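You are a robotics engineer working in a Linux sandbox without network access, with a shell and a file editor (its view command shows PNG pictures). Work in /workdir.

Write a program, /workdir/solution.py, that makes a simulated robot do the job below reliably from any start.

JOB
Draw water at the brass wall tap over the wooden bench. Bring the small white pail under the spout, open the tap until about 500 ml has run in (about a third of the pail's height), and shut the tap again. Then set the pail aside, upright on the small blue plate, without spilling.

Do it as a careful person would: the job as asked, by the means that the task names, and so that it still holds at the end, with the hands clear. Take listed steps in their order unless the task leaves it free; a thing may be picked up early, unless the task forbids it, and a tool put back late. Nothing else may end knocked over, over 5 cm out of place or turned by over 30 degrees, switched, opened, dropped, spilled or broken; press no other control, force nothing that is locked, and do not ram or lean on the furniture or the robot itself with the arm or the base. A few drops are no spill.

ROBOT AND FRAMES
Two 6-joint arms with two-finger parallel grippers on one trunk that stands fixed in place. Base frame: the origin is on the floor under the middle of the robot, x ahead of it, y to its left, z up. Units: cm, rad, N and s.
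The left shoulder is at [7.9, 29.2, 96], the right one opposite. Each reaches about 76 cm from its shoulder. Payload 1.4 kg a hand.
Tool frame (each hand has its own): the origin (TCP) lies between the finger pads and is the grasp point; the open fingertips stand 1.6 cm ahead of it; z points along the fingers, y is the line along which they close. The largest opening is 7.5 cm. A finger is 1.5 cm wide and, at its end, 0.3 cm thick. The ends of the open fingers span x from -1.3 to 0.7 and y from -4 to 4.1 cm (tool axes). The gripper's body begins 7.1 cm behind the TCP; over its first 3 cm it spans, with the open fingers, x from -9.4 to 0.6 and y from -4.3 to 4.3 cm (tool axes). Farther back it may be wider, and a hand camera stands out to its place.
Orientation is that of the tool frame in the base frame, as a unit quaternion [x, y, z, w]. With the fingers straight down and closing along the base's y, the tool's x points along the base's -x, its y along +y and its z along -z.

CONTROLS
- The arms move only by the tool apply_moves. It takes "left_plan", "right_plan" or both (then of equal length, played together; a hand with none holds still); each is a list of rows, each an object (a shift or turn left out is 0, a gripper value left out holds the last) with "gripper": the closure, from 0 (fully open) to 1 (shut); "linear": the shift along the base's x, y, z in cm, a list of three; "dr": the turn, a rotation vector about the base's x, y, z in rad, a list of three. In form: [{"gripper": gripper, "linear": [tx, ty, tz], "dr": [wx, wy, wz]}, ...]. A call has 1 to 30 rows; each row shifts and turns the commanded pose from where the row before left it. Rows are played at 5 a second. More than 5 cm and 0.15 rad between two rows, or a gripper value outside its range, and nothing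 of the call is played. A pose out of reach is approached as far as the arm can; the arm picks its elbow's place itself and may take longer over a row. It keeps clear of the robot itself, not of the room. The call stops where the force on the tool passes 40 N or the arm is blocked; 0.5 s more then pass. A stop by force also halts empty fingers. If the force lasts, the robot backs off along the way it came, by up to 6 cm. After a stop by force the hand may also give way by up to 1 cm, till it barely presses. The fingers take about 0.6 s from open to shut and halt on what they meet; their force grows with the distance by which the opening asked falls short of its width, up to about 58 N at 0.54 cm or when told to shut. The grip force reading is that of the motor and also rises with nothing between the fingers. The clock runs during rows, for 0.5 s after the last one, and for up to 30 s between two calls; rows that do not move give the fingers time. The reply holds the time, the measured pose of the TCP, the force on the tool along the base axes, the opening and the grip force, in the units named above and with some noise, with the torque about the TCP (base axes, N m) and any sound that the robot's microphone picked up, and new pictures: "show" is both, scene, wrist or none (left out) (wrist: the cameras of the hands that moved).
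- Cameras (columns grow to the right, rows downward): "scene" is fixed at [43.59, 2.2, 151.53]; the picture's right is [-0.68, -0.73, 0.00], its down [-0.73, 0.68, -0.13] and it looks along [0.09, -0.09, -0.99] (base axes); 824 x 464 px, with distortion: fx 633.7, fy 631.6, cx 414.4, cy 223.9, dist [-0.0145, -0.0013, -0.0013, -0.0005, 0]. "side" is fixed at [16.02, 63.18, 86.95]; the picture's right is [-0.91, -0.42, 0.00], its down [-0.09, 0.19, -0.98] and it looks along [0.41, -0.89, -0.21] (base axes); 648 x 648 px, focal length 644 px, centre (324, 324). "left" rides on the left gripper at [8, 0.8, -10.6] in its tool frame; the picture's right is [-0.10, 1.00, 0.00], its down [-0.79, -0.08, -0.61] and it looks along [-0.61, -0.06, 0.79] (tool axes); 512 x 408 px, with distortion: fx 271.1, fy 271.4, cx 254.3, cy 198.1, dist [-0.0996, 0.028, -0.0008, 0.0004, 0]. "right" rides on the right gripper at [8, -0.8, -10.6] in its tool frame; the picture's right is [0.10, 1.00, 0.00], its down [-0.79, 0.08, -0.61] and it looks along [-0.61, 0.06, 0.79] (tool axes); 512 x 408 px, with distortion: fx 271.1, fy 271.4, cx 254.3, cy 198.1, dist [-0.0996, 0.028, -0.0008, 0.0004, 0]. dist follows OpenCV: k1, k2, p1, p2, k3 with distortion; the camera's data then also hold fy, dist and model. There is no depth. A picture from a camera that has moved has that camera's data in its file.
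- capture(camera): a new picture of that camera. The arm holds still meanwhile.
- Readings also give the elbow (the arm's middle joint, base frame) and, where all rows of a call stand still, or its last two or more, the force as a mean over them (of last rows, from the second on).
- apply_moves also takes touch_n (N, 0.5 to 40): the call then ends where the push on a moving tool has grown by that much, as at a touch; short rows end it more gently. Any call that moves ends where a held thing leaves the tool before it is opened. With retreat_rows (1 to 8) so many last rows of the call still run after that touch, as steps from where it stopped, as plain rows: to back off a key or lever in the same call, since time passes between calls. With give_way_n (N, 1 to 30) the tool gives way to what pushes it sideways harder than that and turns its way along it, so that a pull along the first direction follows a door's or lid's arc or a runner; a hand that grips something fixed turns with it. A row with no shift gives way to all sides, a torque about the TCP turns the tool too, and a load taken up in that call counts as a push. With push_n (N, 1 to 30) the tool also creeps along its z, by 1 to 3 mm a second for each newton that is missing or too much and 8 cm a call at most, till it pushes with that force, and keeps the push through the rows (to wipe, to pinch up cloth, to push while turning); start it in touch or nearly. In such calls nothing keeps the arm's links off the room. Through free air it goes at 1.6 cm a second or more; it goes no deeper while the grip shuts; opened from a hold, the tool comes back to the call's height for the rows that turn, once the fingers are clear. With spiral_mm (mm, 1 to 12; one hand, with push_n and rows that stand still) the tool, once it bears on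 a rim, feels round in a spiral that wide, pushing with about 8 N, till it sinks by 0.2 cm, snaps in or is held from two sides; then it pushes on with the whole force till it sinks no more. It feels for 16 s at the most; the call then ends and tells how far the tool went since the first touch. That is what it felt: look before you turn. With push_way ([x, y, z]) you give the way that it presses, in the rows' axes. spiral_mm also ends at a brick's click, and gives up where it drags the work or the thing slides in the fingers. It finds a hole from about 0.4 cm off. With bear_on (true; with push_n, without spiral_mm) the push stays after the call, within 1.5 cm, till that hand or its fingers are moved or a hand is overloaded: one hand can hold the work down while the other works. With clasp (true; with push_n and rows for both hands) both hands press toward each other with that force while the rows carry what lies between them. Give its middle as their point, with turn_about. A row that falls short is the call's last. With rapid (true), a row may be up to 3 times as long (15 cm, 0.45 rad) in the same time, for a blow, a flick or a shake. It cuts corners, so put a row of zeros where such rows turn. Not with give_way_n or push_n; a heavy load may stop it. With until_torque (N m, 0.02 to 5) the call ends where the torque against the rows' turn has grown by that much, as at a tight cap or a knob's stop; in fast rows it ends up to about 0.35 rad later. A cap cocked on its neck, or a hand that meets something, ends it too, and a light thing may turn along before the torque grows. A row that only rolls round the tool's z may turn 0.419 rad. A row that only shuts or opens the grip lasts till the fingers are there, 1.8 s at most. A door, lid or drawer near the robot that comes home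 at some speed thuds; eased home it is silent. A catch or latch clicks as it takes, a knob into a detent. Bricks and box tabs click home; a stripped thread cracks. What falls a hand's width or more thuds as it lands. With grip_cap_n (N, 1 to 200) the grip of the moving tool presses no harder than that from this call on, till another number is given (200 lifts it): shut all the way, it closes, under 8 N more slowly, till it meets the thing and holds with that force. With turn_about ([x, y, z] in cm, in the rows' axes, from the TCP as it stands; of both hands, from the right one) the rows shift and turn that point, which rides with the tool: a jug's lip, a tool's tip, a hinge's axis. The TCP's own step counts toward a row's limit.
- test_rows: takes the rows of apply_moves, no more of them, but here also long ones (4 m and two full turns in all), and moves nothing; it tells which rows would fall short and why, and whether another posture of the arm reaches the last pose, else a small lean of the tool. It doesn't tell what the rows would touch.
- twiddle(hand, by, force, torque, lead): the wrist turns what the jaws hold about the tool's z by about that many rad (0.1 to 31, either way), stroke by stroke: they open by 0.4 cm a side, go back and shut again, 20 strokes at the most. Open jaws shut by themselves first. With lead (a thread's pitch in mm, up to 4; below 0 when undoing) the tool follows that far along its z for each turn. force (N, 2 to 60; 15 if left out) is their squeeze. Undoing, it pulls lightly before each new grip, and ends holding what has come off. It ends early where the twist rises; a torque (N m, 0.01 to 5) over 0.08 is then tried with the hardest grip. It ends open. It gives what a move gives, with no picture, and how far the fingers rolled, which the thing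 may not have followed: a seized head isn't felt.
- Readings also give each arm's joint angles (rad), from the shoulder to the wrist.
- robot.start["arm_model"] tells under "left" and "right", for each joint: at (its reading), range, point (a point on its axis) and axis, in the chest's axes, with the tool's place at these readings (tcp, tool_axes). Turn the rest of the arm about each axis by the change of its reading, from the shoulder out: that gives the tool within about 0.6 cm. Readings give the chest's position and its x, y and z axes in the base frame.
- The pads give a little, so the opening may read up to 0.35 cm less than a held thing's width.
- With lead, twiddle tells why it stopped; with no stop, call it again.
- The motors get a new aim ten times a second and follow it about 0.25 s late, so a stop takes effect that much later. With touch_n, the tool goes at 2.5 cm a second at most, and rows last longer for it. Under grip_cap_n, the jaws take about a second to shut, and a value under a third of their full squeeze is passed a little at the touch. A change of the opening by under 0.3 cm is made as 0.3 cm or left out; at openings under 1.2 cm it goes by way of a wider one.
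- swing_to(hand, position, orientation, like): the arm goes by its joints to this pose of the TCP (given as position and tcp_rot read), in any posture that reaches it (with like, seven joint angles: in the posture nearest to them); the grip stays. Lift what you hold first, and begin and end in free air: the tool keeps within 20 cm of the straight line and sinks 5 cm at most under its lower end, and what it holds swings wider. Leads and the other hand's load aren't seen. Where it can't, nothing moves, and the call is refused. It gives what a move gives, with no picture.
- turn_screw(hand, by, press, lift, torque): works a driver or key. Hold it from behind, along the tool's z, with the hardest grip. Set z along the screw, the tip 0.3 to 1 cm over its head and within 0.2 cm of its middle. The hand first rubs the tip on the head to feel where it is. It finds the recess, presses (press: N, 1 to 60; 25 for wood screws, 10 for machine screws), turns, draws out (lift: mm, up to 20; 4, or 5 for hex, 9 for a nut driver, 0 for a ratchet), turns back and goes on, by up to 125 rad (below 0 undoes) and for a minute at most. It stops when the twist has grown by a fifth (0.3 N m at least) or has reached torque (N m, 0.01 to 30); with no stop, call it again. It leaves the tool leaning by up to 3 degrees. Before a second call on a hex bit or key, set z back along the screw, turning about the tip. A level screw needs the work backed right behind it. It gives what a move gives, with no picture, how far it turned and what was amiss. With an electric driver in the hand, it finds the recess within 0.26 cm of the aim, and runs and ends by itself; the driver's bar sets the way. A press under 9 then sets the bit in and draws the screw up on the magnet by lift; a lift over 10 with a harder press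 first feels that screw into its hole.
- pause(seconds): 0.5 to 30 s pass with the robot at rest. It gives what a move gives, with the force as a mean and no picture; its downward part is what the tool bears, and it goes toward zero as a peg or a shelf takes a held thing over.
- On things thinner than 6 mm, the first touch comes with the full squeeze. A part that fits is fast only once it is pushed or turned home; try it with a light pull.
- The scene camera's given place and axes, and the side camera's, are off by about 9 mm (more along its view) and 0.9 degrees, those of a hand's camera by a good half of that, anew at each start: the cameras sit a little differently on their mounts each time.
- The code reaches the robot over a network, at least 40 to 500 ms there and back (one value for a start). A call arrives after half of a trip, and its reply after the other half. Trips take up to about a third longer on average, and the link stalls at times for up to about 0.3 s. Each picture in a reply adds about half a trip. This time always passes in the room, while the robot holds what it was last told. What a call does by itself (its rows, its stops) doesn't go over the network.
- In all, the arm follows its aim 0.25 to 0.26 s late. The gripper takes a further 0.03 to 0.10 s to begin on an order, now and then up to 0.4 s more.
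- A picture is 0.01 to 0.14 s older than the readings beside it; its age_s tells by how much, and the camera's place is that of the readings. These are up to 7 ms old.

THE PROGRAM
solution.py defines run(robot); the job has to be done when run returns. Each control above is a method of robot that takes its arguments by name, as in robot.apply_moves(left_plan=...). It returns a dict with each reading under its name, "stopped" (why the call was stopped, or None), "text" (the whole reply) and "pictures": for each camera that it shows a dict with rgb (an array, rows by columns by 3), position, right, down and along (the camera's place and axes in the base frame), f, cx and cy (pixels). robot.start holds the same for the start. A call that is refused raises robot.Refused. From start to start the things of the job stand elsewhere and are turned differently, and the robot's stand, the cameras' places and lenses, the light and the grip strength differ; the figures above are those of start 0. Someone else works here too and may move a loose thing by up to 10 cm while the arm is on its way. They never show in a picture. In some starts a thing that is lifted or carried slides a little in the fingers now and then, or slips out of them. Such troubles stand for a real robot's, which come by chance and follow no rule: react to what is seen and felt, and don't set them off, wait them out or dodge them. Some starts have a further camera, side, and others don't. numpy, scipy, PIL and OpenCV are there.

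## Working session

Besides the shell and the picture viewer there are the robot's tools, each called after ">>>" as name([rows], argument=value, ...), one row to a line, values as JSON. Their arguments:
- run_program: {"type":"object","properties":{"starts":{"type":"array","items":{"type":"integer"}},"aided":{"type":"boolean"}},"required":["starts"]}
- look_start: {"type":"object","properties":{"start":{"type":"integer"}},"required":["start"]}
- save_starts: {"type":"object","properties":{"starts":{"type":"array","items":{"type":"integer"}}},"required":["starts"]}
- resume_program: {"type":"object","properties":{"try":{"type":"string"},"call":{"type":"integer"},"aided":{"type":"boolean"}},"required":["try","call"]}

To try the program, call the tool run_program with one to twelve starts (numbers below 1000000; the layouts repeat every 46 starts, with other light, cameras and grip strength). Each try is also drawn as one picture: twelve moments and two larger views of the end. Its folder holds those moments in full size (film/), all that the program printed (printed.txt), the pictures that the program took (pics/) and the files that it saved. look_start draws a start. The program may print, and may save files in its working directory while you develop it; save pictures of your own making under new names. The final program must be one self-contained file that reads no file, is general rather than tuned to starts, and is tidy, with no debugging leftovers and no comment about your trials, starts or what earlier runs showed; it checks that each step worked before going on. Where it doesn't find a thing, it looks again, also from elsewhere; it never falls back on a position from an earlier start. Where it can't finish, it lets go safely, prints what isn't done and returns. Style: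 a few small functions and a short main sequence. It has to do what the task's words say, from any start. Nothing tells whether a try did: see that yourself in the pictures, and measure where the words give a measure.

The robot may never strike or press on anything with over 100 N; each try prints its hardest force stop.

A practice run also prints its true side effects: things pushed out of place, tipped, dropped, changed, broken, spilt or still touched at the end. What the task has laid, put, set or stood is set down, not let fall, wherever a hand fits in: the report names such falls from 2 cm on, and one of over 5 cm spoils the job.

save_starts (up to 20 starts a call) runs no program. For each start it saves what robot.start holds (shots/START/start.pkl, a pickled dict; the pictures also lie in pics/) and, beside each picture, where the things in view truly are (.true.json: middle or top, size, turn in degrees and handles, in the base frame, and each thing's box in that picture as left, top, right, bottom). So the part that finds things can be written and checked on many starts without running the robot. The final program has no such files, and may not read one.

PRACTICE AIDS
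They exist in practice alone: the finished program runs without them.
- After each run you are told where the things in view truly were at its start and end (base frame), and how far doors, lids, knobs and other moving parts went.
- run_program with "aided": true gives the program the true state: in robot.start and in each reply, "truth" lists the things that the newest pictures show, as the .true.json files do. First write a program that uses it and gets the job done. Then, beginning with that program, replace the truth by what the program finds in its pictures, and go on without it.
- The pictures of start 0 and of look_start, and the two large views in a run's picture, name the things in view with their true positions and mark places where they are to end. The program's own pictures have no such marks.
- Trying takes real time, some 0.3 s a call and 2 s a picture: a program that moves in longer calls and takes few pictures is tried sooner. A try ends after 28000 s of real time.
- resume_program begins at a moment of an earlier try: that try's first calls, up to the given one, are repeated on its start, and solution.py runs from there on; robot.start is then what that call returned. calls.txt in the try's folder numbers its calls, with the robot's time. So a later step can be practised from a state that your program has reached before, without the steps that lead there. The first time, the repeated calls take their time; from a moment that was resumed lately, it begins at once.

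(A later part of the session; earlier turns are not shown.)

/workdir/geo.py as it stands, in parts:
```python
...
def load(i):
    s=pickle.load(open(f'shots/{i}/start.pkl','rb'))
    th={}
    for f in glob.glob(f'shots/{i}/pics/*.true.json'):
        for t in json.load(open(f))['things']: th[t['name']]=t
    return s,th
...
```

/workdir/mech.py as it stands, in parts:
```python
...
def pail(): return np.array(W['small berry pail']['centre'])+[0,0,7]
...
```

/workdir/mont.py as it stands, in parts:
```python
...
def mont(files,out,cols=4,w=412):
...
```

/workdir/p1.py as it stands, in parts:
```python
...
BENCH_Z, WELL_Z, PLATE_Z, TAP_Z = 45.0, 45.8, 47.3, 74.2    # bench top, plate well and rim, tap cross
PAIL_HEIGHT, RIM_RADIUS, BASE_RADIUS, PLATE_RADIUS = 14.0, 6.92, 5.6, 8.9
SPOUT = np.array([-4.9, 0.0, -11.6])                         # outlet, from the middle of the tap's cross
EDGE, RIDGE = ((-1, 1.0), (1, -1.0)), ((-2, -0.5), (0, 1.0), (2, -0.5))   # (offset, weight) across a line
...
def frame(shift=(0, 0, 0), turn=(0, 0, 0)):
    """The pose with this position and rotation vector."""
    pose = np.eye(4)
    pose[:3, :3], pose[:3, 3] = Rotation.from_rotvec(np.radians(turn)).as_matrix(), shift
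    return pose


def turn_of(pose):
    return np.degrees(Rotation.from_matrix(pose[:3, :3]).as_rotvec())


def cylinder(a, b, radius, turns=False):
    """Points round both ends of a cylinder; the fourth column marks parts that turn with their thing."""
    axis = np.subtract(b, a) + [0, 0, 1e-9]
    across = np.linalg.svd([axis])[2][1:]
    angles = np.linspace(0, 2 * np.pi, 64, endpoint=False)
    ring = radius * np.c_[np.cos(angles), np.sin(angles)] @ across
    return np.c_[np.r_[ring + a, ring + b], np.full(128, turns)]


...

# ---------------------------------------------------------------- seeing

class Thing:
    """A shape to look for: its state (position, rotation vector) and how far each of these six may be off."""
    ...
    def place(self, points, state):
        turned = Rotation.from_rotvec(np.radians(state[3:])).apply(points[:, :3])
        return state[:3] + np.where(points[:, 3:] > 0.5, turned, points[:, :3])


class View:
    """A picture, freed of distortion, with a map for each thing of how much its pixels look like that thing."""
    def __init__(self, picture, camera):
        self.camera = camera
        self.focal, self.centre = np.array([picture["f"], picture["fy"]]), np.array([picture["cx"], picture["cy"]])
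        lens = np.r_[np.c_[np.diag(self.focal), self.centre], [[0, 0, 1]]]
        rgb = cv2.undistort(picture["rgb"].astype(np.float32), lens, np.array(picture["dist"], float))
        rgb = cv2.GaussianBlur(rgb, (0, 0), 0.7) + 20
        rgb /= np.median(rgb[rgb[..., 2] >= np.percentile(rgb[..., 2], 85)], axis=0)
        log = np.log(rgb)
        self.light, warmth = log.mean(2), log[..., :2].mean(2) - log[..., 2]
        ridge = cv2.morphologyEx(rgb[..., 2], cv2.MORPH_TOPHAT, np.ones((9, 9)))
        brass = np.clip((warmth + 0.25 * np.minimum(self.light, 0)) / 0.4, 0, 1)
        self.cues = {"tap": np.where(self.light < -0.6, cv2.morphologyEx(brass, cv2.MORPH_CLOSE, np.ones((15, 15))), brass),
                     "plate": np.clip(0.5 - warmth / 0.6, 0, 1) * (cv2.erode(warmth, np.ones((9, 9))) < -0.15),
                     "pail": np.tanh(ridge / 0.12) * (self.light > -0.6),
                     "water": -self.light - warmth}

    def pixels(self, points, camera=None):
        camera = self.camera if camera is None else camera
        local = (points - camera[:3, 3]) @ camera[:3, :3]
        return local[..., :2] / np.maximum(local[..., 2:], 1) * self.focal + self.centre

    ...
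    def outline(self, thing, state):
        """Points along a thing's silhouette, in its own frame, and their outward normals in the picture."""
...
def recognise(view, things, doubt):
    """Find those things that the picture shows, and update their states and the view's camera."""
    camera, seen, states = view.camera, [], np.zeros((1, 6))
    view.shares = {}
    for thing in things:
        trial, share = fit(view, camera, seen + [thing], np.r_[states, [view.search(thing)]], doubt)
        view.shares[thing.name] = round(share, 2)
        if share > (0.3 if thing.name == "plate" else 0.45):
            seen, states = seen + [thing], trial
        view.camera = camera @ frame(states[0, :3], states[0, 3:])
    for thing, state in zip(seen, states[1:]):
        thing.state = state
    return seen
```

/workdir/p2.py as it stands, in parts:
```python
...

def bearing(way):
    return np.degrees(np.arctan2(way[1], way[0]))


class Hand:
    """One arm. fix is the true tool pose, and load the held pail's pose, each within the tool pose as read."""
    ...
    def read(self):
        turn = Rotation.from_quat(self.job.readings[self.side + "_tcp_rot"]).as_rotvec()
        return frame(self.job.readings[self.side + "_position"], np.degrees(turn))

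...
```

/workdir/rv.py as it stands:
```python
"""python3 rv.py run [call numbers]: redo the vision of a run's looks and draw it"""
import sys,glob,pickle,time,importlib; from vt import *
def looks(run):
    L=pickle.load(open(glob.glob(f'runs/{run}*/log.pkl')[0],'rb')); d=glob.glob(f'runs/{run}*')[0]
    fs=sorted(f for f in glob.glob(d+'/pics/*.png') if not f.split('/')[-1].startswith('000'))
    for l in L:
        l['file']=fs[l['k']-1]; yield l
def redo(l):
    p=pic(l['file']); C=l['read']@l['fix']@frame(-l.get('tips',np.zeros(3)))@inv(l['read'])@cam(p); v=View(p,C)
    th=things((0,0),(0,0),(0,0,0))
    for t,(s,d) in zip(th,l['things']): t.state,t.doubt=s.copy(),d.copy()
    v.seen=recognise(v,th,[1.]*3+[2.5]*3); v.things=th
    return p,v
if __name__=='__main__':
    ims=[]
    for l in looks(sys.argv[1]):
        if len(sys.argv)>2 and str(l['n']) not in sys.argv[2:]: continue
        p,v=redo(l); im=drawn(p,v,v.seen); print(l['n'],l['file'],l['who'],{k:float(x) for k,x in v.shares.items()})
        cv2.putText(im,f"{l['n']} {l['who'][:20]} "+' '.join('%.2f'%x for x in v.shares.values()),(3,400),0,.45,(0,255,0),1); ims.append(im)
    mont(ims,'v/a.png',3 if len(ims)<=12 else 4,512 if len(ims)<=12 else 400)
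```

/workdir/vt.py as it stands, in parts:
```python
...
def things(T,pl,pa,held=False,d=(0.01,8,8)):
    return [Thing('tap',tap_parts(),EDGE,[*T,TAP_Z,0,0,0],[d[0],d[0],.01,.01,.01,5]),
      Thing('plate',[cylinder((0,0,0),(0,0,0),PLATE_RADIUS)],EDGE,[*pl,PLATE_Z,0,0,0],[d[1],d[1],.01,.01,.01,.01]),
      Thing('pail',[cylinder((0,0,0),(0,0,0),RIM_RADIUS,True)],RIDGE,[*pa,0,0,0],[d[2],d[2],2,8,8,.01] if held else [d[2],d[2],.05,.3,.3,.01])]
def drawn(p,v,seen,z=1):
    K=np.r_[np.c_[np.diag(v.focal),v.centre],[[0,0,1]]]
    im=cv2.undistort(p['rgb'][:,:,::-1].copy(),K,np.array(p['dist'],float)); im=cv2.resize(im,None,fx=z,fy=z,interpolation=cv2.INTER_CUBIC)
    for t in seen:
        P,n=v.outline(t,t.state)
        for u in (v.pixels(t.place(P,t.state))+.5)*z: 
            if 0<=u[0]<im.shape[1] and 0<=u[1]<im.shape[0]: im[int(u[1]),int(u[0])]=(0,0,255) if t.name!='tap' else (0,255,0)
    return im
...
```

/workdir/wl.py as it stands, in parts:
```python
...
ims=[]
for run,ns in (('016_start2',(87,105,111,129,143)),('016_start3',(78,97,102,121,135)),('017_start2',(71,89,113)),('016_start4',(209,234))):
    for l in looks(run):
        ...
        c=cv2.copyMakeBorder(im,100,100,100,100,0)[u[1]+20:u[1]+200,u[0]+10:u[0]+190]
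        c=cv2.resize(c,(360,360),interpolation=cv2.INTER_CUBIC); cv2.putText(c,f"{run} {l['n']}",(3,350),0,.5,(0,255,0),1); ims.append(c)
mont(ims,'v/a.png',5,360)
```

>>> resume_program(try="runs/017_start2", call=95, aided=true)

```text
start 2: the program ran to its end; ended at 229 s after 9 calls; force stops 0; side effects: small berry pail tipped; spilled 358 ml or g; side plate was pushed out of place; small berry pail was dropped, not set down; something was spilt; picture: runs/028_start2/film.png
truly, at the start (base frame, cm): small berry pail middle [45.6, -20.1, 52.0], turned 44.0 degrees; side plate middle [42.6, 4.6, 46.2], turned -122.0 degrees; shower flow control middle [58.9, -27.5, 104.0], turned to 0.0 degrees (shut 0.0, open 90.0); tap head middle [59.1, -5.0, 73.5], turned to 0.0 degrees (shut 0.0, open 85.0)
truly, at the end (base frame, cm): small berry pail middle [49.6, 122.1, 6.4], turned -146.0 degrees; side plate middle [49.5, 15.5, 46.2], turned -117.0 degrees; shower flow control middle [58.9, -27.5, 104.0], turned to 0.0 degrees (shut 0.0, open 90.0); shower heat control middle [58.9, -52.5, 104.0], turned to 0.0 degrees (shut 0.0, open 180.0); tap head middle [59.1, -5.0, 73.5], turned to -0.0 degrees (shut 0.0, open 85.0)
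truly, parts that move: shower flow control turns from 0 (shut) to 90 (open) degrees: 0 at the start, 0 to 0 on the way, 0 at the end; tap head turns from 0 (shut) to 85 (open) degrees: 0 at the start, 0 to 0 on the way, -0 at the end; shower heat control turns from 0 (shut) to 180 (open) degrees: 0 at the start, 0 to 0 on the way, 0 at the end
```

>>> resume_program(try="runs/016_start3", call=102, aided=true)

```text
start 3: the program ran to its end; ended at 267 s after 9 calls; force stops 0; side effects: side plate tipped; spilled 406 ml or g; side plate was pushed out of place; small berry pail was dropped, not set down; something was spilt; picture: runs/029_start3/film.png
truly, at the start (base frame, cm): small berry pail middle [44.9, -15.1, 52.0], turned -76.0 degrees; side plate middle [44.1, 4.1, 46.2], turned 177.0 degrees; tap head middle [69.1, 0.0, 73.5], turned to 0.0 degrees (shut 0.0, open 85.0)
truly, at the end (base frame, cm): small berry pail middle [59.3, -7.9, 7.0], turned 135.0 degrees; side plate middle [33.2, 2.6, 1.2], turned -36.0 degrees; tap head middle [69.1, 0.0, 73.5], turned to -0.0 degrees (shut 0.0, open 85.0)
truly, parts that move: tap head turns from 0 (shut) to 85 (open) degrees: 0 at the start, 0 to 0 on the way, -0 at the end
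```

```bash
cd /workdir && cat > wg.py <<'E'
from rv import *
import matplotlib; matplotlib.use('Agg')
E
python3 -c "import matplotlib" 2>&1 | tail -1
cat > wg.py <<'E'
from rv import *
def unwrap(v,pail,levels,angles,horizontal=True):
    P=frame(pail.at,pail.state[3:]); eye=(inv(P)@v.camera)[:3,3]; up=P[2,:3] if horizontal else np.array([0,0,1.])
    a=np.arctan2(-eye[1],-eye[0])+angles; out=np.c_[np.cos(a),np.sin(a)]
    slope=(RIM_RADIUS-BASE_RADIUS)/14; tilt=out@up[:2]/up[2]
    r=(BASE_RADIUS-0.15+slope*levels[:,None])/(1+slope*tilt); z=levels[:,None]-14-r*tilt
    pts=np.dstack([r*out[:,0],r*out[:,1],z])
    cross=pts+(eye-pts)*(pts[...,2:]/(pts[...,2:]-eye[2])); vis=norm(cross[...,:2],axis=-1)<RIM_RADIUS-0.6
    px=v.pixels(pts@P[:3,:3].T+P[:3,3]); return px,vis
if __name__=='__main__':
  ims=[]
  for run,ns in (('016_start2',(87,105,111,129,143)),('016_start3',(78,97,102,121,135)),('017_start2',(71,89,113)),('016_start4',(209,234))):
    for l in looks(run):
        if l['n'] not in ns: continue
        p,v=redo(l); im=drawn(p,v,[]); lv=np.arange(-2,10,0.05); an=np.radians(np.arange(-120,121,1.))
        px,vis=unwrap(v,v.things[2],lv,an)
        c=cv2.remap(im,px[...,0].astype(np.float32),px[...,1].astype(np.float32),cv2.INTER_CUBIC).astype(float)
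        m=np.median(c[vis],axis=0); c=np.clip((c/m-1)*400+128,0,255).astype(np.uint8); c[~vis]=c[~vis]//3
        for h in range(0,10): c[int((h+2)/.05),:8 if h%5 else 20]=(0,0,255)
        c=c[::-1].copy(); cv2.putText(c,f"{run} {l['n']}",(3,232),0,.4,(0,255,0),1); ims.append(c)
  mont(ims,'v/a.png',5,300)
E
python3 wg.py
```

```text
ModuleNotFoundError: No module named 'matplotlib'
```

View /workdir/v/a.png

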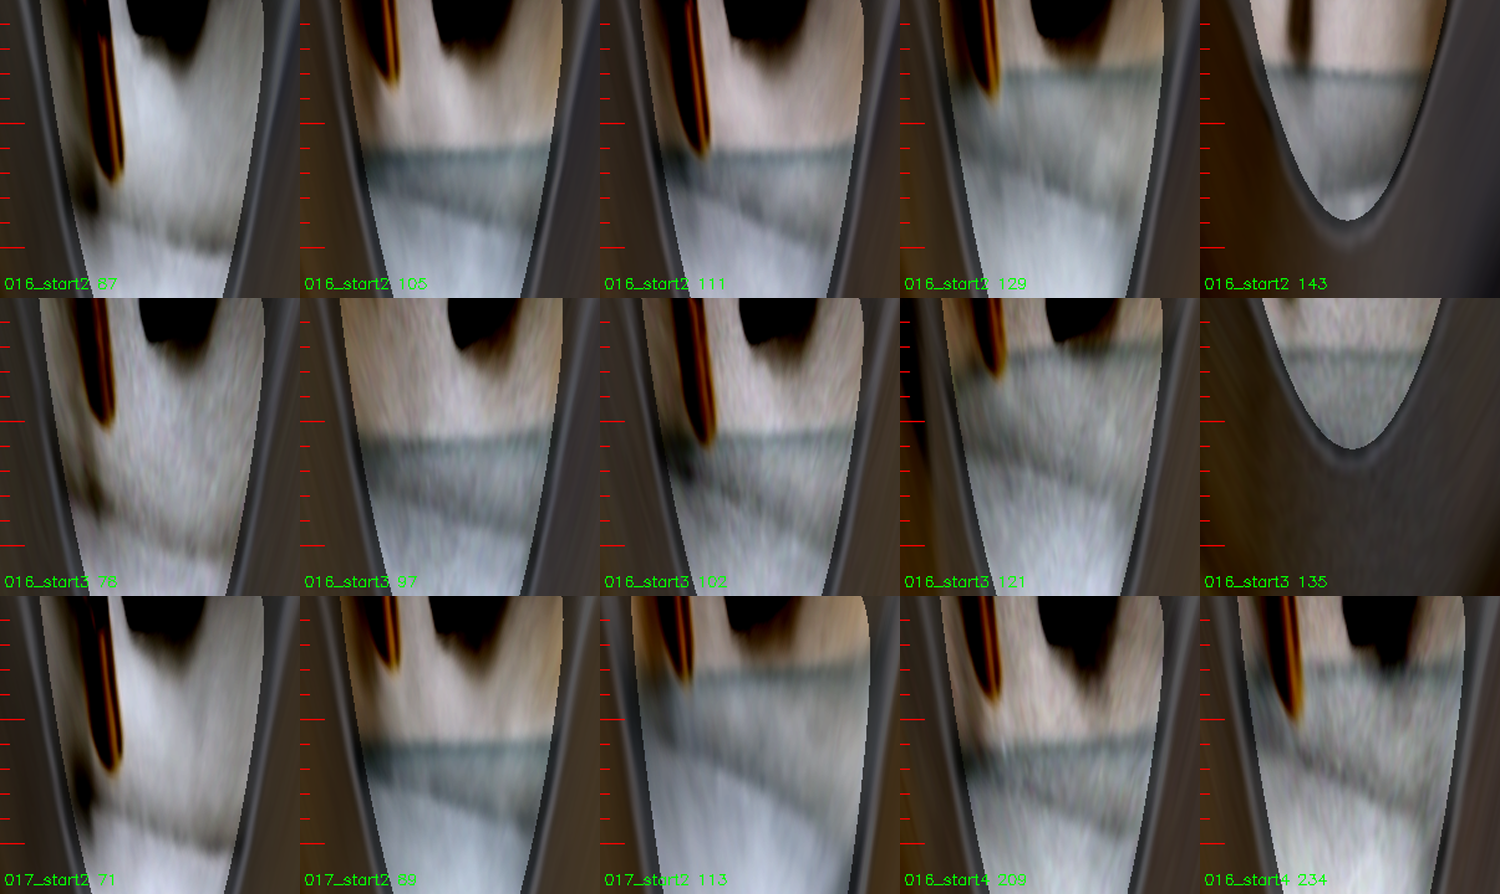

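```bash
cd /workdir && cat >> p1.py <<'E'


def gauge(view, pail):
    """The water in the pail in ml, from the line that it draws on the far wall."""
    pose, flare = frame(pail.at, pail.state[3:]), (RIM_RADIUS - BASE_RADIUS) / PAIL_HEIGHT
    eye, levels = (inv(pose) @ view.camera)[:3, 3], np.arange(1, 11, 0.05)[:, None]
    angles = np.radians(bearing(-eye) + np.arange(-75, 76))
    outward = np.array([np.cos(angles), np.sin(angles)])
    slant = pose[2, :2] @ outward / pose[2, 2]
    radius = (INNER_RADIUS + flare * levels) / (1 + flare * slant)
    wall = np.dstack([radius * outward[0], radius * outward[1], levels - PAIL_HEIGHT - radius * slant])
    mouth = wall + (eye - wall) * wall[..., 2:] / (wall[..., 2:] - eye[2])
    pixels = view.pixels(wall @ pose[:3, :3].T + pail.at)
    cue = cv2.blur(map_coordinates(view.cues["water"], pixels.T[::-1], order=1).T, (9, 5))
    steps = np.where(norm(mouth, axis=2)[:-12] < RIM_RADIUS - 0.6, cue[:-12] - cue[12:], 0)
    score = np.median(steps, axis=1)
    level = levels[score.argmax() + 6, 0]
    view.water = score.max(), level
    return np.pi * (INNER_RADIUS + flare * level / 2) ** 2 * (level - 0.5) if score.max() > 0.04 else 0.0
E
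python3 - <<'E'
s=open('p1.py').read()
s=s.replace("PAIL_HEIGHT, RIM_RADIUS, BASE_RADIUS, PLATE_RADIUS = 14.0, 6.92, 5.6, 8.9","PAIL_HEIGHT, RIM_RADIUS, BASE_RADIUS, INNER_RADIUS, PLATE_RADIUS = 14.0, 6.92, 5.6, 5.45, 8.9")
s=s.replace("def cylinder(","def bearing(way):\n    return np.degrees(np.arctan2(way[1], way[0]))\n\n\ndef cylinder(")
open('p1.py','w').write(s)
s=open('p2.py').read()
s=s.replace("def bearing(way):\n    return np.degrees(np.arctan2(way[1], way[0]))\n\n\n","")
open('p2.py','w').write(s)
E
cat > wg2.py <<'E'
from rv import *
for run in sys.argv[1:]:
    o=''
    for l in looks(run):
        p=pic(l['file']); v=View(p,l['camera']); th=things((0,0),(0,0),(0,0,0)); th[2].state=l['post'][2]
        if l['who'].startswith('draw'): continue
        ml=gauge(v,th[2]); o+=f"{l['n']}{l['side'][0]}:{ml:.0f}({v.water[0]:.2f}) "
    print(run,o)
E
python3 wg2.py 016_start2 016_start3 016_start4 017_start2
```

```text
016_start2 3r:101(0.05) 7r:0(0.01) 9r:0(0.01) 15r:115(0.06) 19r:0(0.01) 21r:0(0.00) 27l:0(0.00) 30l:0(0.02) 36l:0(0.03) 39l:0(0.02) 47l:0(0.00) 53r:0(0.03) 57l:0(0.00) 59l:0(0.00) 65r:0(0.03) 72r:0(0.02) 75r:0(0.02) 81r:0(0.03) 84r:0(0.03) 87r:0(0.03) 105r:355(0.10) 111r:355(0.08) 129r:705(0.05) 133r:0(0.02) 136r:0(0.03) 143r:705(0.08) 147l:711(0.14) 149l:723(0.07) 156r:694(0.08) 160l:711(0.14) 167r:700(0.08) 171l:711(0.14) 179r:700(0.08) 183l:717(0.14) 185l:0(0.00) 192r:705(0.08) 196l:723(0.15) 198l:0(0.00) 
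016_start3 3r:125(0.04) 7r:0(0.00) 9r:0(0.01) 11r:0(0.00) 17l:0(0.00) 20l:0(0.01) 25l:0(0.01) 28l:0(0.00) 36l:0(0.00) 38l:0(0.00) 45r:0(0.01) 49r:0(0.03) 52r:0(0.03) 62r:0(0.01) 66r:0(0.02) 72r:0(0.02) 75r:0(0.02) 78r:0(0.02) 97r:392(0.09) 102r:419(0.08) 121r:0(0.03) 125r:0(0.03) 128r:0(0.02) 135r:794(0.07) 139l:794(0.14) 141l:788(0.13) 149r:0(0.01) 152r:0(0.02) 159r:800(0.06) 163l:788(0.14) 165l:782(0.12) 172r:0(0.01) 175r:0(0.02) 183r:794(0.06) 187l:794(0.14) 189l:788(0.13) 198r:0(0.01) 201r:0(0.02) 208r:800(0.06) 212l:794(0.14) 214l:788(0.13) 222r:0(0.02) 225r:0(0.03) 228r:0(0.02) 235r:782(0.07) 239l:794(0.15) 241l:788(0.13) 248r:806(0.05) 251r:0(0.03) 258r:794(0.07) 262l:800(0.15) 264l:788(0.14) 271r:0(0.02) 274r:0(0.02) 281r:782(0.07) 285l:800(0.15) 287l:800(0.14) 
016_start4 3r:0(0.02) 7r:0(0.00) 9r:0(0.00) 17l:0(0.02) 20l:0(0.03) 23l:0(0.02) 29l:150(0.04) 32l:0(0.03) 40l:0(0.00) 42l:0(0.00) 49r:0(0.01) 52r:0(0.01) 57r:0(0.01) 67r:0(0.03) 71r:0(0.02) 77r:0(0.03) 80r:0(0.02) 83r:0(0.01) 91r:0(0.00) 95l:0(0.00) 97l:0(0.00) 103r:0(0.00) 108l:0(0.00) 110l:0(0.00) 119r:0(0.00) 124l:0(0.00) 127l:0(0.00) 136r:0(0.01) 139r:0(0.02) 142r:0(0.03) 150r:0(0.00) 154l:0(0.01) 156l:0(0.00) 163r:0(0.02) 167r:0(0.02) 172r:0(0.01) 175r:0(0.02) 182r:0(0.02) 186r:0(0.03) 190r:0(0.02) 209r:360(0.08) 215r:355(0.07) 234r:0(0.03) 239r:0(0.01) 245r:747(0.05) 251r:0(0.02) 256r:723(0.05) 259r:0(0.00) 266r:717(0.07) 270l:729(0.18) 272l:717(0.15) 280r:0(0.02) 284r:0(0.02) 286r:0(0.00) 293r:729(0.07) 296r:711(0.06) 299r:0(0.02) 306r:717(0.11) 
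017_start2 3r:106(0.06) 7r:0(0.01) 9r:0(0.00) 15l:0(0.00) 18l:0(0.02) 23l:86(0.04) 26l:0(0.02) 34l:0(0.00) 36l:0(0.00) 42r:0(0.04) 46r:0(0.03) 54r:0(0.02) 57r:0(0.02) 64r:0(0.03) 68r:0(0.03) 71r:0(0.03) 89r:365(0.09) 95r:360(0.09) 113r:700(0.05) 116r:729(0.04) 119r:723(0.04) 126r:717(0.08) 130l:717(0.14) 132l:0(0.00) 140r:717(0.04) 143r:0(0.04) 150r:729(0.08) 153r:729(0.08) 161r:717(0.09) 165l:717(0.15) 167l:0(0.00) 175r:0(0.02) 181r:0(0.02) 187r:0(0.02) 
```

```bash
cd /workdir && cat ev.py; python3 - <<'E'
import json,glob
for i in range(0,46,3):
    th={}
    for f in glob.glob(f'shots/{i}/pics/*.true.json'):
        for t in json.load(open(f))['things']: th[t['name']]=t
    b=[t for n,t in th.items() if 'bench' in n]; T=th.get('tap head')
    if b and T: print(i,[round(b[0]['centre'][k]-T['centre'][k],1) for k in (0,1)],b[0]['size'],b[0].get('turn'))
E
cat > be.py <<'E'
from rv import *
ims=[]
for run,ns in (('016_start2',(3,15,27,65,75,87)),('016_start3',(17,25,45,62,78,139))):
    for l in looks(run):
        if l['n'] not in ns: continue
        p,v=redo(l); im=drawn(p,v,v.seen); T=l['post'][0][:2]
        for x in (2.4,-32.6):
            for y in np.arange(-50,30,2.):
                u=v.pixels(np.array([T[0]+x,T[1]+y,45])).round().astype(int)
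                if 0<=u[0]<512 and 0<=u[1]<408: im[u[1],u[0]]=(255,0,255)
        ims.append(im)
mont(ims,'v/a.png',3,560)
E
python3 be.py
```

```text
"""errors of the held/standing pail against truth, for several rim radii"""
import sys; from rv import *; import vt,p1
from multiprocessing import Pool
def one(a):
    l,R=a; vt.RIM_RADIUS=R
    p,v=redo(l); tap,pl,pa=v.things; t=l['truth'].get('small berry pail')
    if pa not in v.seen or tap not in v.seen or not t: return None
    off=l['off']; P=frame(pa.at,pa.state[3:]); e=P[:3,3]-7*P[:3,2]+off-t['centre']
    ray=pa.at-v.camera[:3,3]; d=norm(ray); ray/=d; side=np.cross([0,0,1],ray); side/=norm(side); up=np.cross(ray,side)
    return l['side'][0],l['n'],d,e,np.array([e@ray,e@side,e@up]),np.degrees(np.arccos(P[2,2]))-t['tilt']
if __name__=='__main__':
  for run in sys.argv[1:]:
    L=list(looks(run)); T=[l['truth']['tap head']['centre'] for l in L if 'tap head' in l['truth']][0]
    for l in L: l['off']=np.r_[np.array(T[:2])-L[-1]['post'][0][:2],0]
    L=[l for l in L if 'hold' in l['who'] or 'set_down' in l['who']]
    for R in (6.85,6.95):
        with Pool(8) as P: r=[x for x in P.map(one,[(l,R) for l in L]) if x]
        for s in 'lr':
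            q=[x for x in r if x[0]==s]
            if q: print(run,R,s,len(q),'xyz',np.mean([x[3] for x in q],0),'sd',np.std([x[3] for x in q],0),'ray/side/up',np.mean([x[4] for x in q],0),'sd',np.std([x[4] for x in q],0),'lean %.1f'%np.mean([x[5] for x in q]))
```

View /workdir/v/a.png

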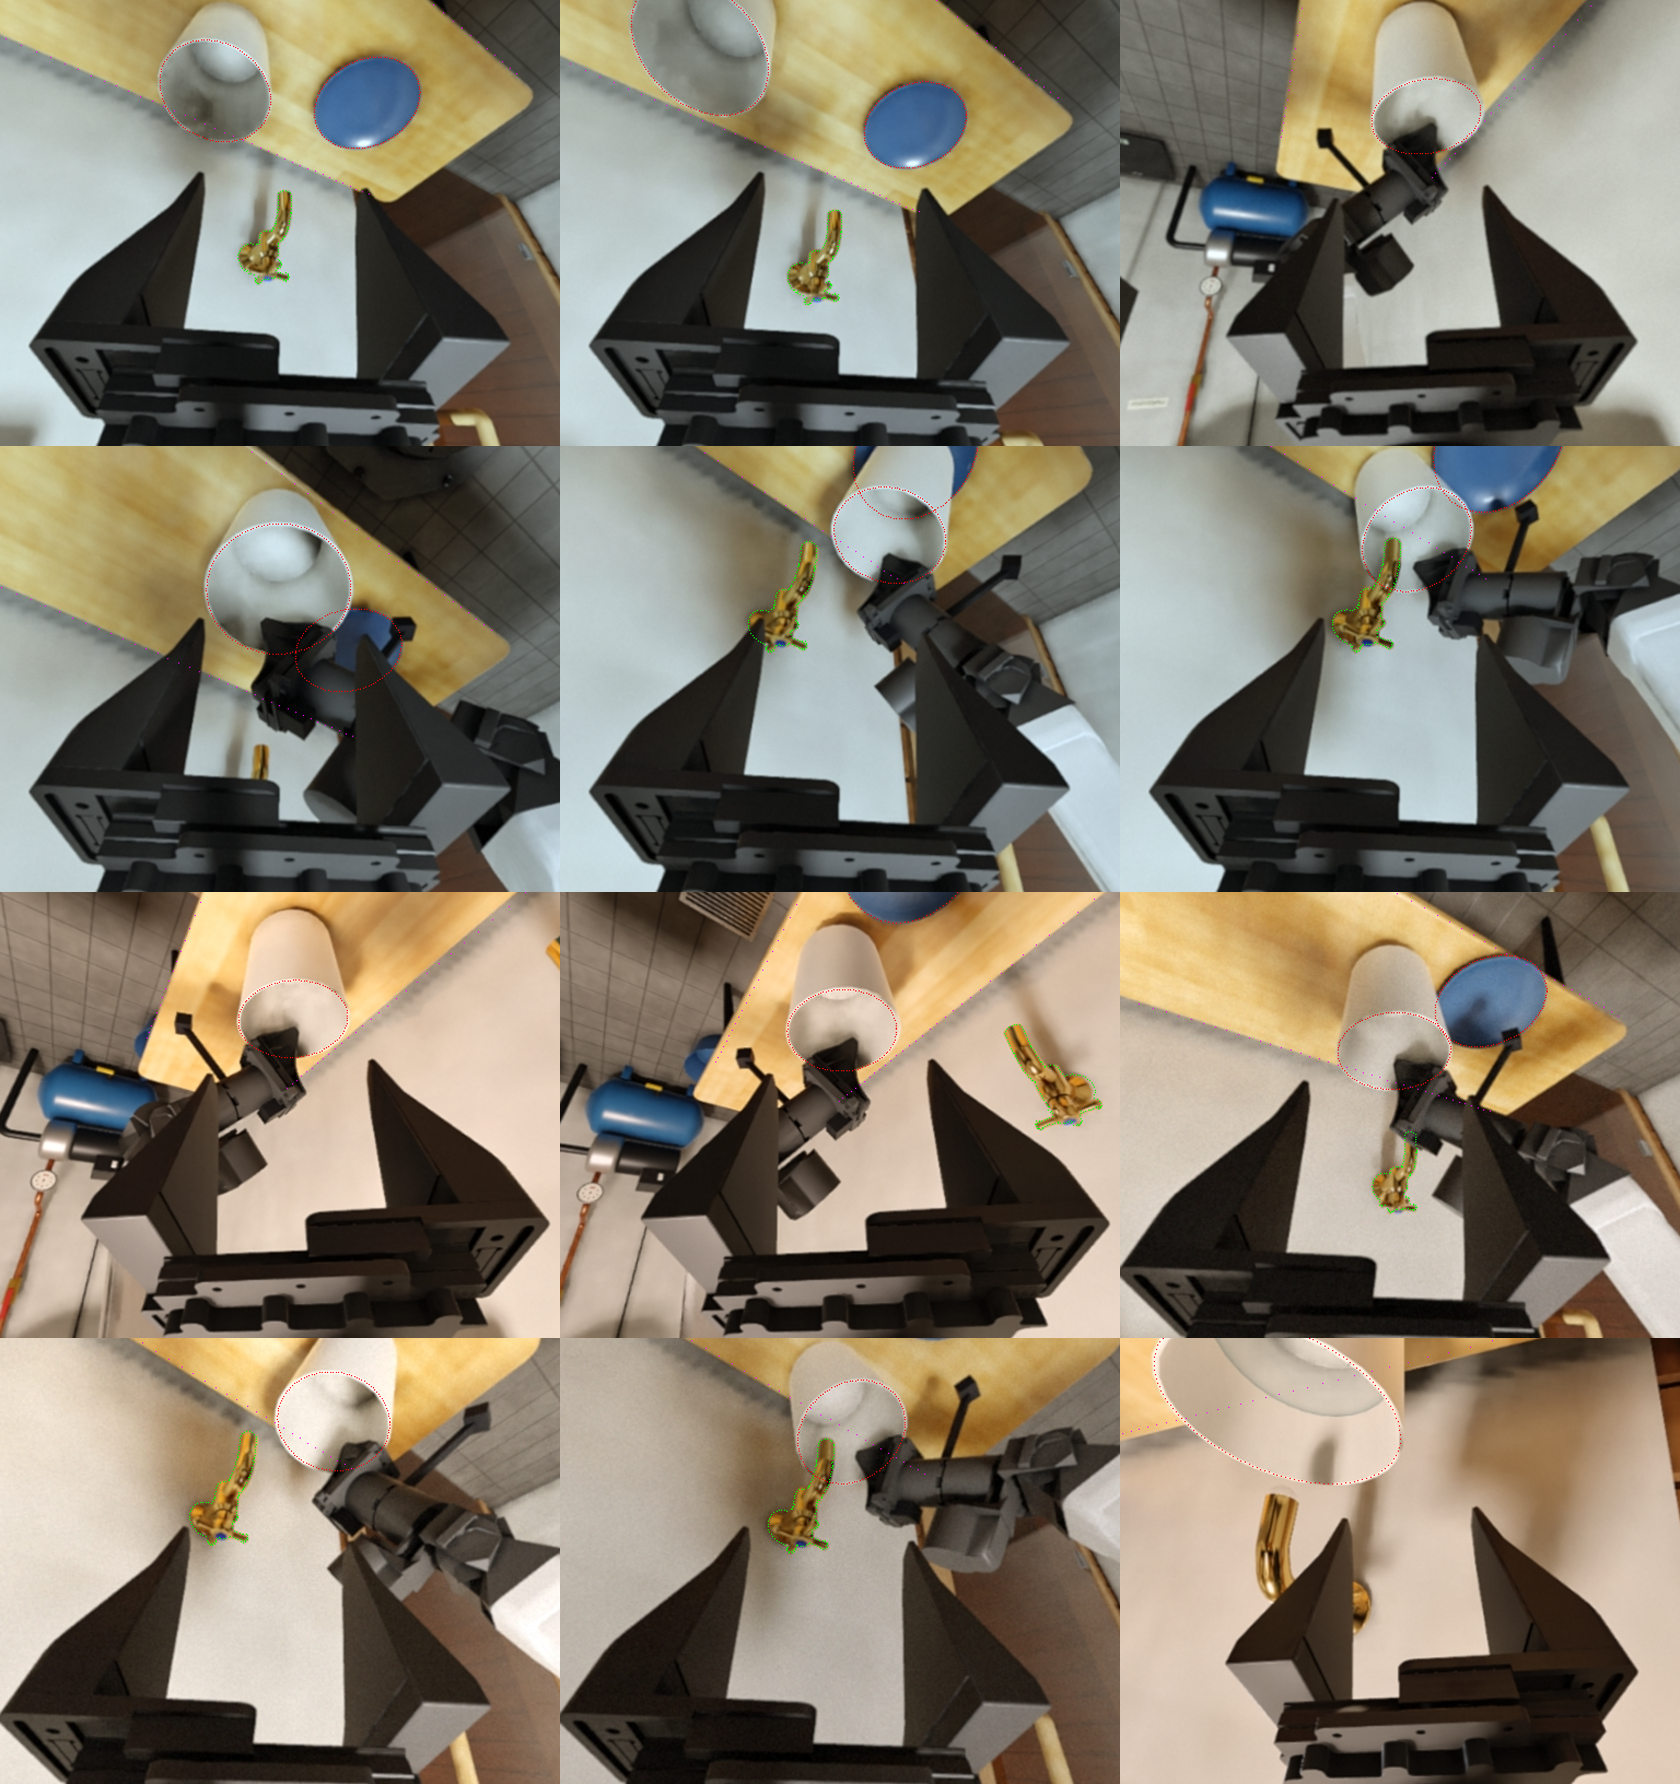

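```bash
cd /workdir && cat > be2.py <<'E'
from rv import *
from multiprocessing import Pool
def one(a):
    run,l,T=a; t=l['truth']
    if not all(k in t for k in ('small berry pail','side plate','tap head')) or t['small berry pail']['tilt']>1 or abs(t['side plate']['centre'][2]-46.2)>.15: return
    p,v=redo(l)
    if len(v.seen)<3 or v.shares['plate']<.6: return
    off=np.r_[np.array(T[:2])-v.things[0].at[:2],0]; C=v.camera.copy(); C[:3,3]+=off
    th=things(T[:2],t['side plate']['centre'][:2],np.array(t['small berry pail']['centre'])+[0,0,7],d=(.01,.02,.02)); th[2].doubt[2]=.02
    st,_=fit(v,C,th,[np.zeros(6)]+[x.state for x in th],[3]*3+[6]*3); v.camera=C@frame(st[0,:3],st[0,3:])
    o=f"{run} {l['n']}{l['side'][0]} cam {v.camera[:3,3]-[T[0],T[1],0]} moved {st[0]} "
    for name,(a,b,n) in dict(back=((2.4,-50),(2.4,25),(1,0)),front=((-32.6,-50),(-32.6,25),(-1,0)),left=((-28,30),(-2,30),(0,1)),right=((-28,-70),(-2,-70),(0,-1))).items():
        s=np.arange(-12,12,.05); P=np.linspace(a,b,40)[:,None]+s[:,None]*np.array(n)+T[:2]; P=np.dstack([P,np.full(P.shape[:2],45)])
        px=v.pixels(P); ok=np.all((px>3)&(px<[508,404]),axis=2); c=map_coordinates(v.cues['tap'],px.T[::-1],order=1).T
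        d=(c[:,:-8]-c[:,8:])*ok[:,8:]*ok[:,:-8]; sc=np.clip(d,0,1).mean(0); k=sc.argmax()
        if sc[k]>.1: o+=f"{name} {s[k+4]:.2f}({sc[k]:.2f}) "
    return o
if __name__=='__main__':
    J=[]
    for run in ('015_start3','015_start4','016_start2','016_start3','016_start4','017_start2','014_start1'):
        try: L=list(looks(run))
        except Exception as e: continue
        T=[l['truth']['tap head']['centre'] for l in L if 'tap head' in l['truth']][0]
        J+=[(run,l,T) for l in L if 'hold' not in l['who'] and 'draw' not in l['who']][:14]
    with Pool(2) as P:
        for o in P.map(one,J):
            if o: print(o)
E
python3 be2.py
```

```text
015_start3 3r cam [-47.41 -23.    92.  ] moved [-1.48 -2.23 -0.64 -1.94  1.53 -0.46] back 0.25(0.18) front 0.35(0.24) left 4.50(0.13) 
015_start4 3r cam [-48.55 -20.52  94.15] moved [ 2.54 -0.03 -0.24 -0.06 -2.3   2.18] back -0.70(0.12) front 0.90(0.17) left 11.75(0.24) 
016_start2 3r cam [-36.85 -18.23  93.3 ] moved [-0.49 -0.69 -0.12 -0.76  0.58 -0.07] back 0.00(0.23) front 0.05(0.17) left 6.25(0.30) 
016_start2 15r cam [-36.65 -18.34  92.8 ] moved [-0.91 -0.2   0.1  -0.19  1.12 -0.4 ] back -0.05(0.34) front 0.10(0.23) left 6.25(0.30) 
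016_start2 53r cam [-36.72 -17.94  92.69] moved [-0.88 -0.28 -0.12 -0.45  1.08 -0.42] back 0.35(0.35) front 0.25(0.22) left 6.15(0.28) 
016_start3 3r cam [-47.36 -22.86  92.09] moved [-1.38 -2.3  -0.84 -1.92  1.42 -0.64] back 0.25(0.19) front 0.30(0.25) left 4.35(0.13) 
016_start3 135r cam [-47.31 -19.35  91.1 ] moved [ 0.87 -0.98  0.14 -1.02 -0.88  0.29] back 0.10(0.16) front 0.80(0.12) left 3.50(0.16) 
016_start4 3r cam [-48.55 -20.52  94.15] moved [ 2.54 -0.03 -0.24 -0.06 -2.3   2.18] back -0.70(0.12) front 0.90(0.17) left 11.75(0.24) 
016_start4 32l cam [-43.41  13.56  86.2 ] moved [ 0.94 -1.33 -1.57 -0.72 -2.14  1.17] back -0.35(0.16) front 1.45(0.21) 
017_start2 3r cam [-36.82 -18.24  93.33] moved [ 0.41 -0.65 -0.22 -0.7  -0.53  0.7 ] back 0.00(0.23) front 0.00(0.17) left 6.20(0.30) 
017_start2 126r cam [-36.21 -18.7   93.43] moved [-0.49 -0.46  0.22 -0.52  0.59  0.74] back -0.30(0.25) front 0.25(0.16) left 6.20(0.30) 
```

```bash
cd /workdir && python3 - <<'E'
s=open('p1.py').read()
s=s.replace('''# ---------------------------------------------------------------- seeing
''','''def bench_parts():
    """The bench top's slab near the tap, in blocks, from the middle of the tap's cross."""
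    return [np.array([(x, y + dy, BENCH_Z - TAP_Z - dz, 0) for x in (-32.6, 2.4) for dy in (0, 10) for dz in (0, 2)])
            for y in range(-50, 30, 10)]


# ---------------------------------------------------------------- seeing
''')
s=s.replace('''"water": -self.light - warmth}
''','''"water": -self.light - warmth, "bench": brass}
''')
s=s.replace('''        if share > (0.3 if thing.name == "plate" else 0.45):''','''        if share > {"bench": 0.03, "plate": 0.3}.get(thing.name, 0.45):''')
open('p1.py','w').write(s)
E
cat > ev.py <<'E'
"""errors of the pail against truth, with and without the bench"""
import sys; from rv import *; import vt,p1
from multiprocessing import Pool
def redo2(l,bench):
    p=pic(l['file']); C=l['read']@l['fix']@frame(-l.get('tips',np.zeros(3)))@inv(l['read'])@cam(p); v=View(p,C)
    th=things((0,0),(0,0),(0,0,0))
    for t,(s,d) in zip(th,l['things']): t.state,t.doubt=s.copy(),d.copy()
    B=Thing('bench',bench_parts(),EDGE,[*th[0].at,0,0,0],[.01]*6)
    v.seen=recognise(v,([B]+th if bench==1 else [th[0],B]+th[1:] if bench==2 else th),[1.]*3+[2.5]*3); v.things=th
    return p,v
def one(a):
    l,b=a
    p,v=redo2(l,b); tap,pl,pa=v.things; t=l['truth'].get('small berry pail')
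    if pa not in v.seen or not t: return None
    off=l['off']; P=frame(pa.at,pa.state[3:]); s=np.sqrt(1-P[2,2]**2); mid=P[:3,3]-7*P[:3,2]+[0,0,.66*s]
    e=mid+off-t['centre']
    return l['side'][0],l['n'],tap in v.seen,e,np.degrees(np.arccos(P[2,2]))-t['tilt'],v.shares.get('bench'),t['tilt']
if __name__=='__main__':
  for run in sys.argv[1:]:
    L=list(looks(run)); T=[l['truth']['tap head']['centre'] for l in L if 'tap head' in l['truth']][0]
    for l in L: l['off']=np.r_[np.array(T[:2])-L[-1]['post'][0][:2],0]
    L=[l for l in L[1:] if 'hold' in l['who'] or 'set_down' in l['who'] or l['who'].startswith(('fill','fetch'))][:22]
    R=[]
    for b in (0,1):
        with Pool(2) as P: R.append(P.map(one,[(l,b) for l in L]))
    print(run)
    for x,y in zip(*R):
        if x and y: print('  ',x[1],x[0],'tap' if x[2] else '   ',x[6],x[3].round(1),'%.1f'%x[4],'|',y[3].round(1),'%.1f'%y[4],y[5])
    for r in R: print('  rms',np.sqrt(np.mean([x[3]**2 for x in r if x],0)),'n',sum(x is not None for x in r))
E
time python3 ev.py 016_start2 016_start3 017_start2
```

```text
016_start2
   27 l     4 [ 0.   0.1 -0.8] 2.4 | [ 0.3 -0.1 -0.1] 0.9 0.16
   30 l     1 [ 0.3 -0.1 -0.9] -0.6 | [ 0.6 -1.7  0. ] 0.3 0.19
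   36 l tap 2 [ 0.9 -0.8 -0.7] 2.8 | [ 0.3 -0.5 -0.1] 1.6 0.39
   39 l tap 1 [ 0.9 -0.7 -0.9] 0.4 | [ 0.4 -0.7 -0.2] -0.5 0.38
   65 r     4 [0.  0.4 0.2] -1.7 | [ 0.6 -2.5 -0.6] -0.2 0.51
   72 r tap 17 [ 0.8  0.9 -0.5] -1.5 | [-0.  -0.7 -1. ] -3.5 0.11
   75 r tap 18 [ 0.4  0.8 -0.3] -1.5 | [ 0.5 -0.4 -1.5] -4.6 0.07
   81 r tap 2 [0.1 0.  0.3] 0.0 | [ 0.2 -1.3  0. ] 6.5 0.11
   84 r tap 2 [0.2 0.1 0.1] -0.8 | [-0.6 -1.5  0.5] 4.7 0.09
   87 r tap 14 [ 0.1 -0.   0.6] 2.2 | [-1.1 -1.5  1.4] 6.7 0.06
   105 r tap 12 [ 0.2 -0.   0.3] 1.7 | [ 0.1 -1.3 -0. ] 5.0 0.09
   111 r tap 15 [ 0.2 -0.   0.6] 2.6 | [-1.1 -1.6  1.5] 6.6 0.06
   129 r tap 13 [ 0.2 -0.   0.6] 2.1 | [ 0.3 -1.3  0.1] 5.7 0.09
   136 r tap 3 [0.6 0.1 0.1] 2.8 | [ 0.4 -2.6 -0.6] 4.4 0.15
  rms [0.49 0.44 0.57] n 14
  rms [0.55 1.45 0.79] n 14
016_start3
   17 l     3 [ 0.3  2.4 -0.7] -0.2 | [ 0.3  3.5 -0.4] -0.6 0.26
   20 l     3 [ 0.3  2.3 -0.8] -0.1 | [ 0.4  3.6 -0.7] 1.3 0.28
   25 l tap 1 [ 0.3 -0.6 -0.3] 1.5 | [ 0.6 -0.8 -0.3] 0.7 0.39
   28 l tap 1 [ 0.6 -0.7 -0.6] 1.4 | [ 0.7 -0.9 -0.4] 0.9 0.39
   45 r tap 3 [-0.2  0.7  0.5] 0.7 | [-0.1 -0.4  1.3] 4.2 0.46
   49 r tap 0 [-0.9  0.1  0.8] 1.9 | [-0.8 -1.1  1.1] 4.0 0.44
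   52 r tap 2 [-1.2 -0.2  0.9] 0.2 | [-0.8 -1.2  1.1] 2.2 0.42
   62 r tap 17 [ 0.9  0.8 -0.8] -2.6 | [ 0.2 -0.5 -0.9] -4.9 0.1
   66 r tap 18 [ 1.   0.8 -0.7] -3.0 | [ 0.4 -0.2 -0.9] -3.9 0.12
   72 r tap 3 [ 0.5  0.4 -0.2] -2.5 | [-0.  -0.7 -0.1] 1.4 0.1
   75 r tap 3 [0.4 0.3 0. ] -2.7 | [-0.1 -0.7  0.2] 1.7 0.11
   78 r tap 15 [0.3 0.3 0.3] 1.4 | [-0.5 -0.8  0.8] 4.2 0.08
   97 r tap 11 [0.4 0.3 0.1] 1.3 | [ 0.6 -0.6 -0.4] 3.4 0.06
   102 r tap 17 [ 0.1 -0.   0.7] 1.5 | [-0.2 -0.8  0.7] 3.7 0.08
   121 r tap 14 [-0.1 -0.4  1.1] 2.7 | [-0.  -1.1  0.7] 4.7 0.09
   128 r tap 3 [-0.2 -0.1  0.5] 0.7 | [-0.7 -1.4  0.7] 4.5 0.15
   152 r tap 8 [-1.2 -0.4 -1.4] -1.1 | [-2.  -1.6 -1.2] 1.8 0.14
   175 r tap 0 [0.1 0.1 0.3] 0.6 | [-0.7 -1.2  0.6] 4.5 0.17
   201 r tap 3 [0.  0.1 0.3] 0.3 | [-0.7 -1.2  0.6] 1.9 0.18
   222 r tap 10 [0.1 0.  0.4] -0.8 | [-0.4 -1.   0.5] 0.3 0.14
   228 r tap 0 [0.2 0.  0.2] 1.5 | [-0.8 -1.3  0.5] 5.4 0.14
   251 r tap 0 [-0.  -0.1  0.5] 1.3 | [-0.8 -1.4  0.8] 5.3 0.17
  rms [0.57 0.81 0.65] n 22
  rms [0.68 1.44 0.75] n 22
017_start2
   15 l tap 4 [ 1.3 -0.7 -0.5] -0.4 | [ 0.2  3.5 -1.5] 6.5 0.22
   18 l tap 2 [ 1.5 -1.2 -0.9] -1.3 | [ 0.6 -1.1 -0.5] -1.0 0.19
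   23 l tap 1 [ 1.1 -1.1 -1. ] 1.9 | [ 0.3 -0.7 -0.3] 0.8 0.39
   26 l tap 2 [ 1.2 -1.1 -1.1] -0.5 | [ 0.4 -0.8 -0.4] -1.9 0.37
   42 r     3 [1.6 0.6 1. ] -2.6 | [ 0.6 -2.6 -0.6] 0.9 0.54
   46 r     4 [1.7 0.6 0.9] -3.3 | [ 0.4 -3.8 -1. ] -3.3 0.55
   54 r tap 17 [ 0.7  1.  -0.4] -0.4 | [ 1.2 -0.1 -1.8] -0.7 0.13
   57 r tap 16 [ 0.9  0.7 -0.6] -1.5 | [ 0.1 -0.8 -0.9] -2.7 0.12
   64 r tap 2 [0.1 0.2 0.1] -0.6 | [-0.5 -1.2  0.5] 5.8 0.11
   68 r tap 2 [0.2 0.1 0.1] -1.3 | [-0.8 -1.7  0.7] 4.2 0.1
   71 r tap 15 [-0.  -0.   0.6] 1.4 | [-1.3 -1.5  1.2] 5.3 0.08
   89 r tap 12 [ 0.1 -0.1  0.6] 1.7 | [ 0.2 -1.3 -0.1] 5.0 0.11
   95 r tap 16 [0.  0.1 0.6] 1.4 | [-0.1  0.   0.7] 1.1 0.07
   113 r tap 15 [0.1 0.2 0.5] 2.0 | [-0.2 -1.4  0.2] 4.3 0.08
   119 r tap 6 [0.3 0.1 0.3] 0.9 | [-0.6 -4.9  0.9] 2.1 0.15
   140 r tap 2 [-0.  -0.2  0.3] -1.2 | [-1.5 -2.1  1.1] 4.0 0.15
   143 r tap 2 [0.4 0.1 0.1] -1.4 | [-1.4 -1.8  0.9] 3.4 0.17
   153 r tap 0 [-0.1 -0.4  0.5] 2.6 | [-0.7 -4.8  0.7] 3.6 0.14
   175 r tap 16 [ 0.5  0.5 -0.3] -1.5 | [-0.5 -3.1  0. ] -3.1 0.18
   181 r tap 14 [ 0.1 -0.1  0.2] -1.3 | [-0.7 -3.8  0.4] -2.1 0.17
   187 r tap 16 [ 0.2 -0.2  0.2] -2.8 | [-0.5 -4.   0.4] -3.8 0.19
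  rms [0.82 0.58 0.6 ] n 21
  rms [0.72 2.59 0.83] n 21
real	1m8.103s
user	2m4.849s
sys	0m3.368s
```

```bash
cd /workdir && cat > be3.py <<'E'
from ev import *
ims=[]
for run,ns in (('016_start2',(65,72,87)),('017_start2',(15,46,119))):
    for l in looks(run):
        if l['n'] not in ns: continue
        p,v=redo2(l,1); im=drawn(p,v,v.seen[1:]); C0=l['camera']; print(l['n'],v.camera[:3,3]-C0[:3,3],turn_of(v.camera@inv(C0)))
        P,n=v.outline(v.seen[0],v.seen[0].state)
        for u in v.pixels(v.seen[0].place(P,v.seen[0].state)).round().astype(int): cv2.circle(im,tuple(map(int,np.clip(u,-999,999))),1,(255,0,0),-1)
        for u in v.traces[0][2].round().astype(int): cv2.circle(im,tuple(map(int,u)),1,(255,0,255),-1)
        ims.append(im)
mont(ims,'v/a.png',3,600)
E
python3 be3.py
```

```text
65 [ 0.69 -2.24 -0.7 ] [-1.39 -0.04  0.79]
72 [-0.04  2.82  1.79] [-6.45  0.98  0.61]
87 [-0.69  3.01  2.39] [-6.96  0.62  0.42]
15 [0.6  0.41 2.13] [ 7.1   1.88 -1.6 ]
46 [-1.08 -3.59 -1.59] [-1.28  0.4  -0.13]
119 [-0.74 -3.44  1.47] [-1.97  0.76 -0.98]
```

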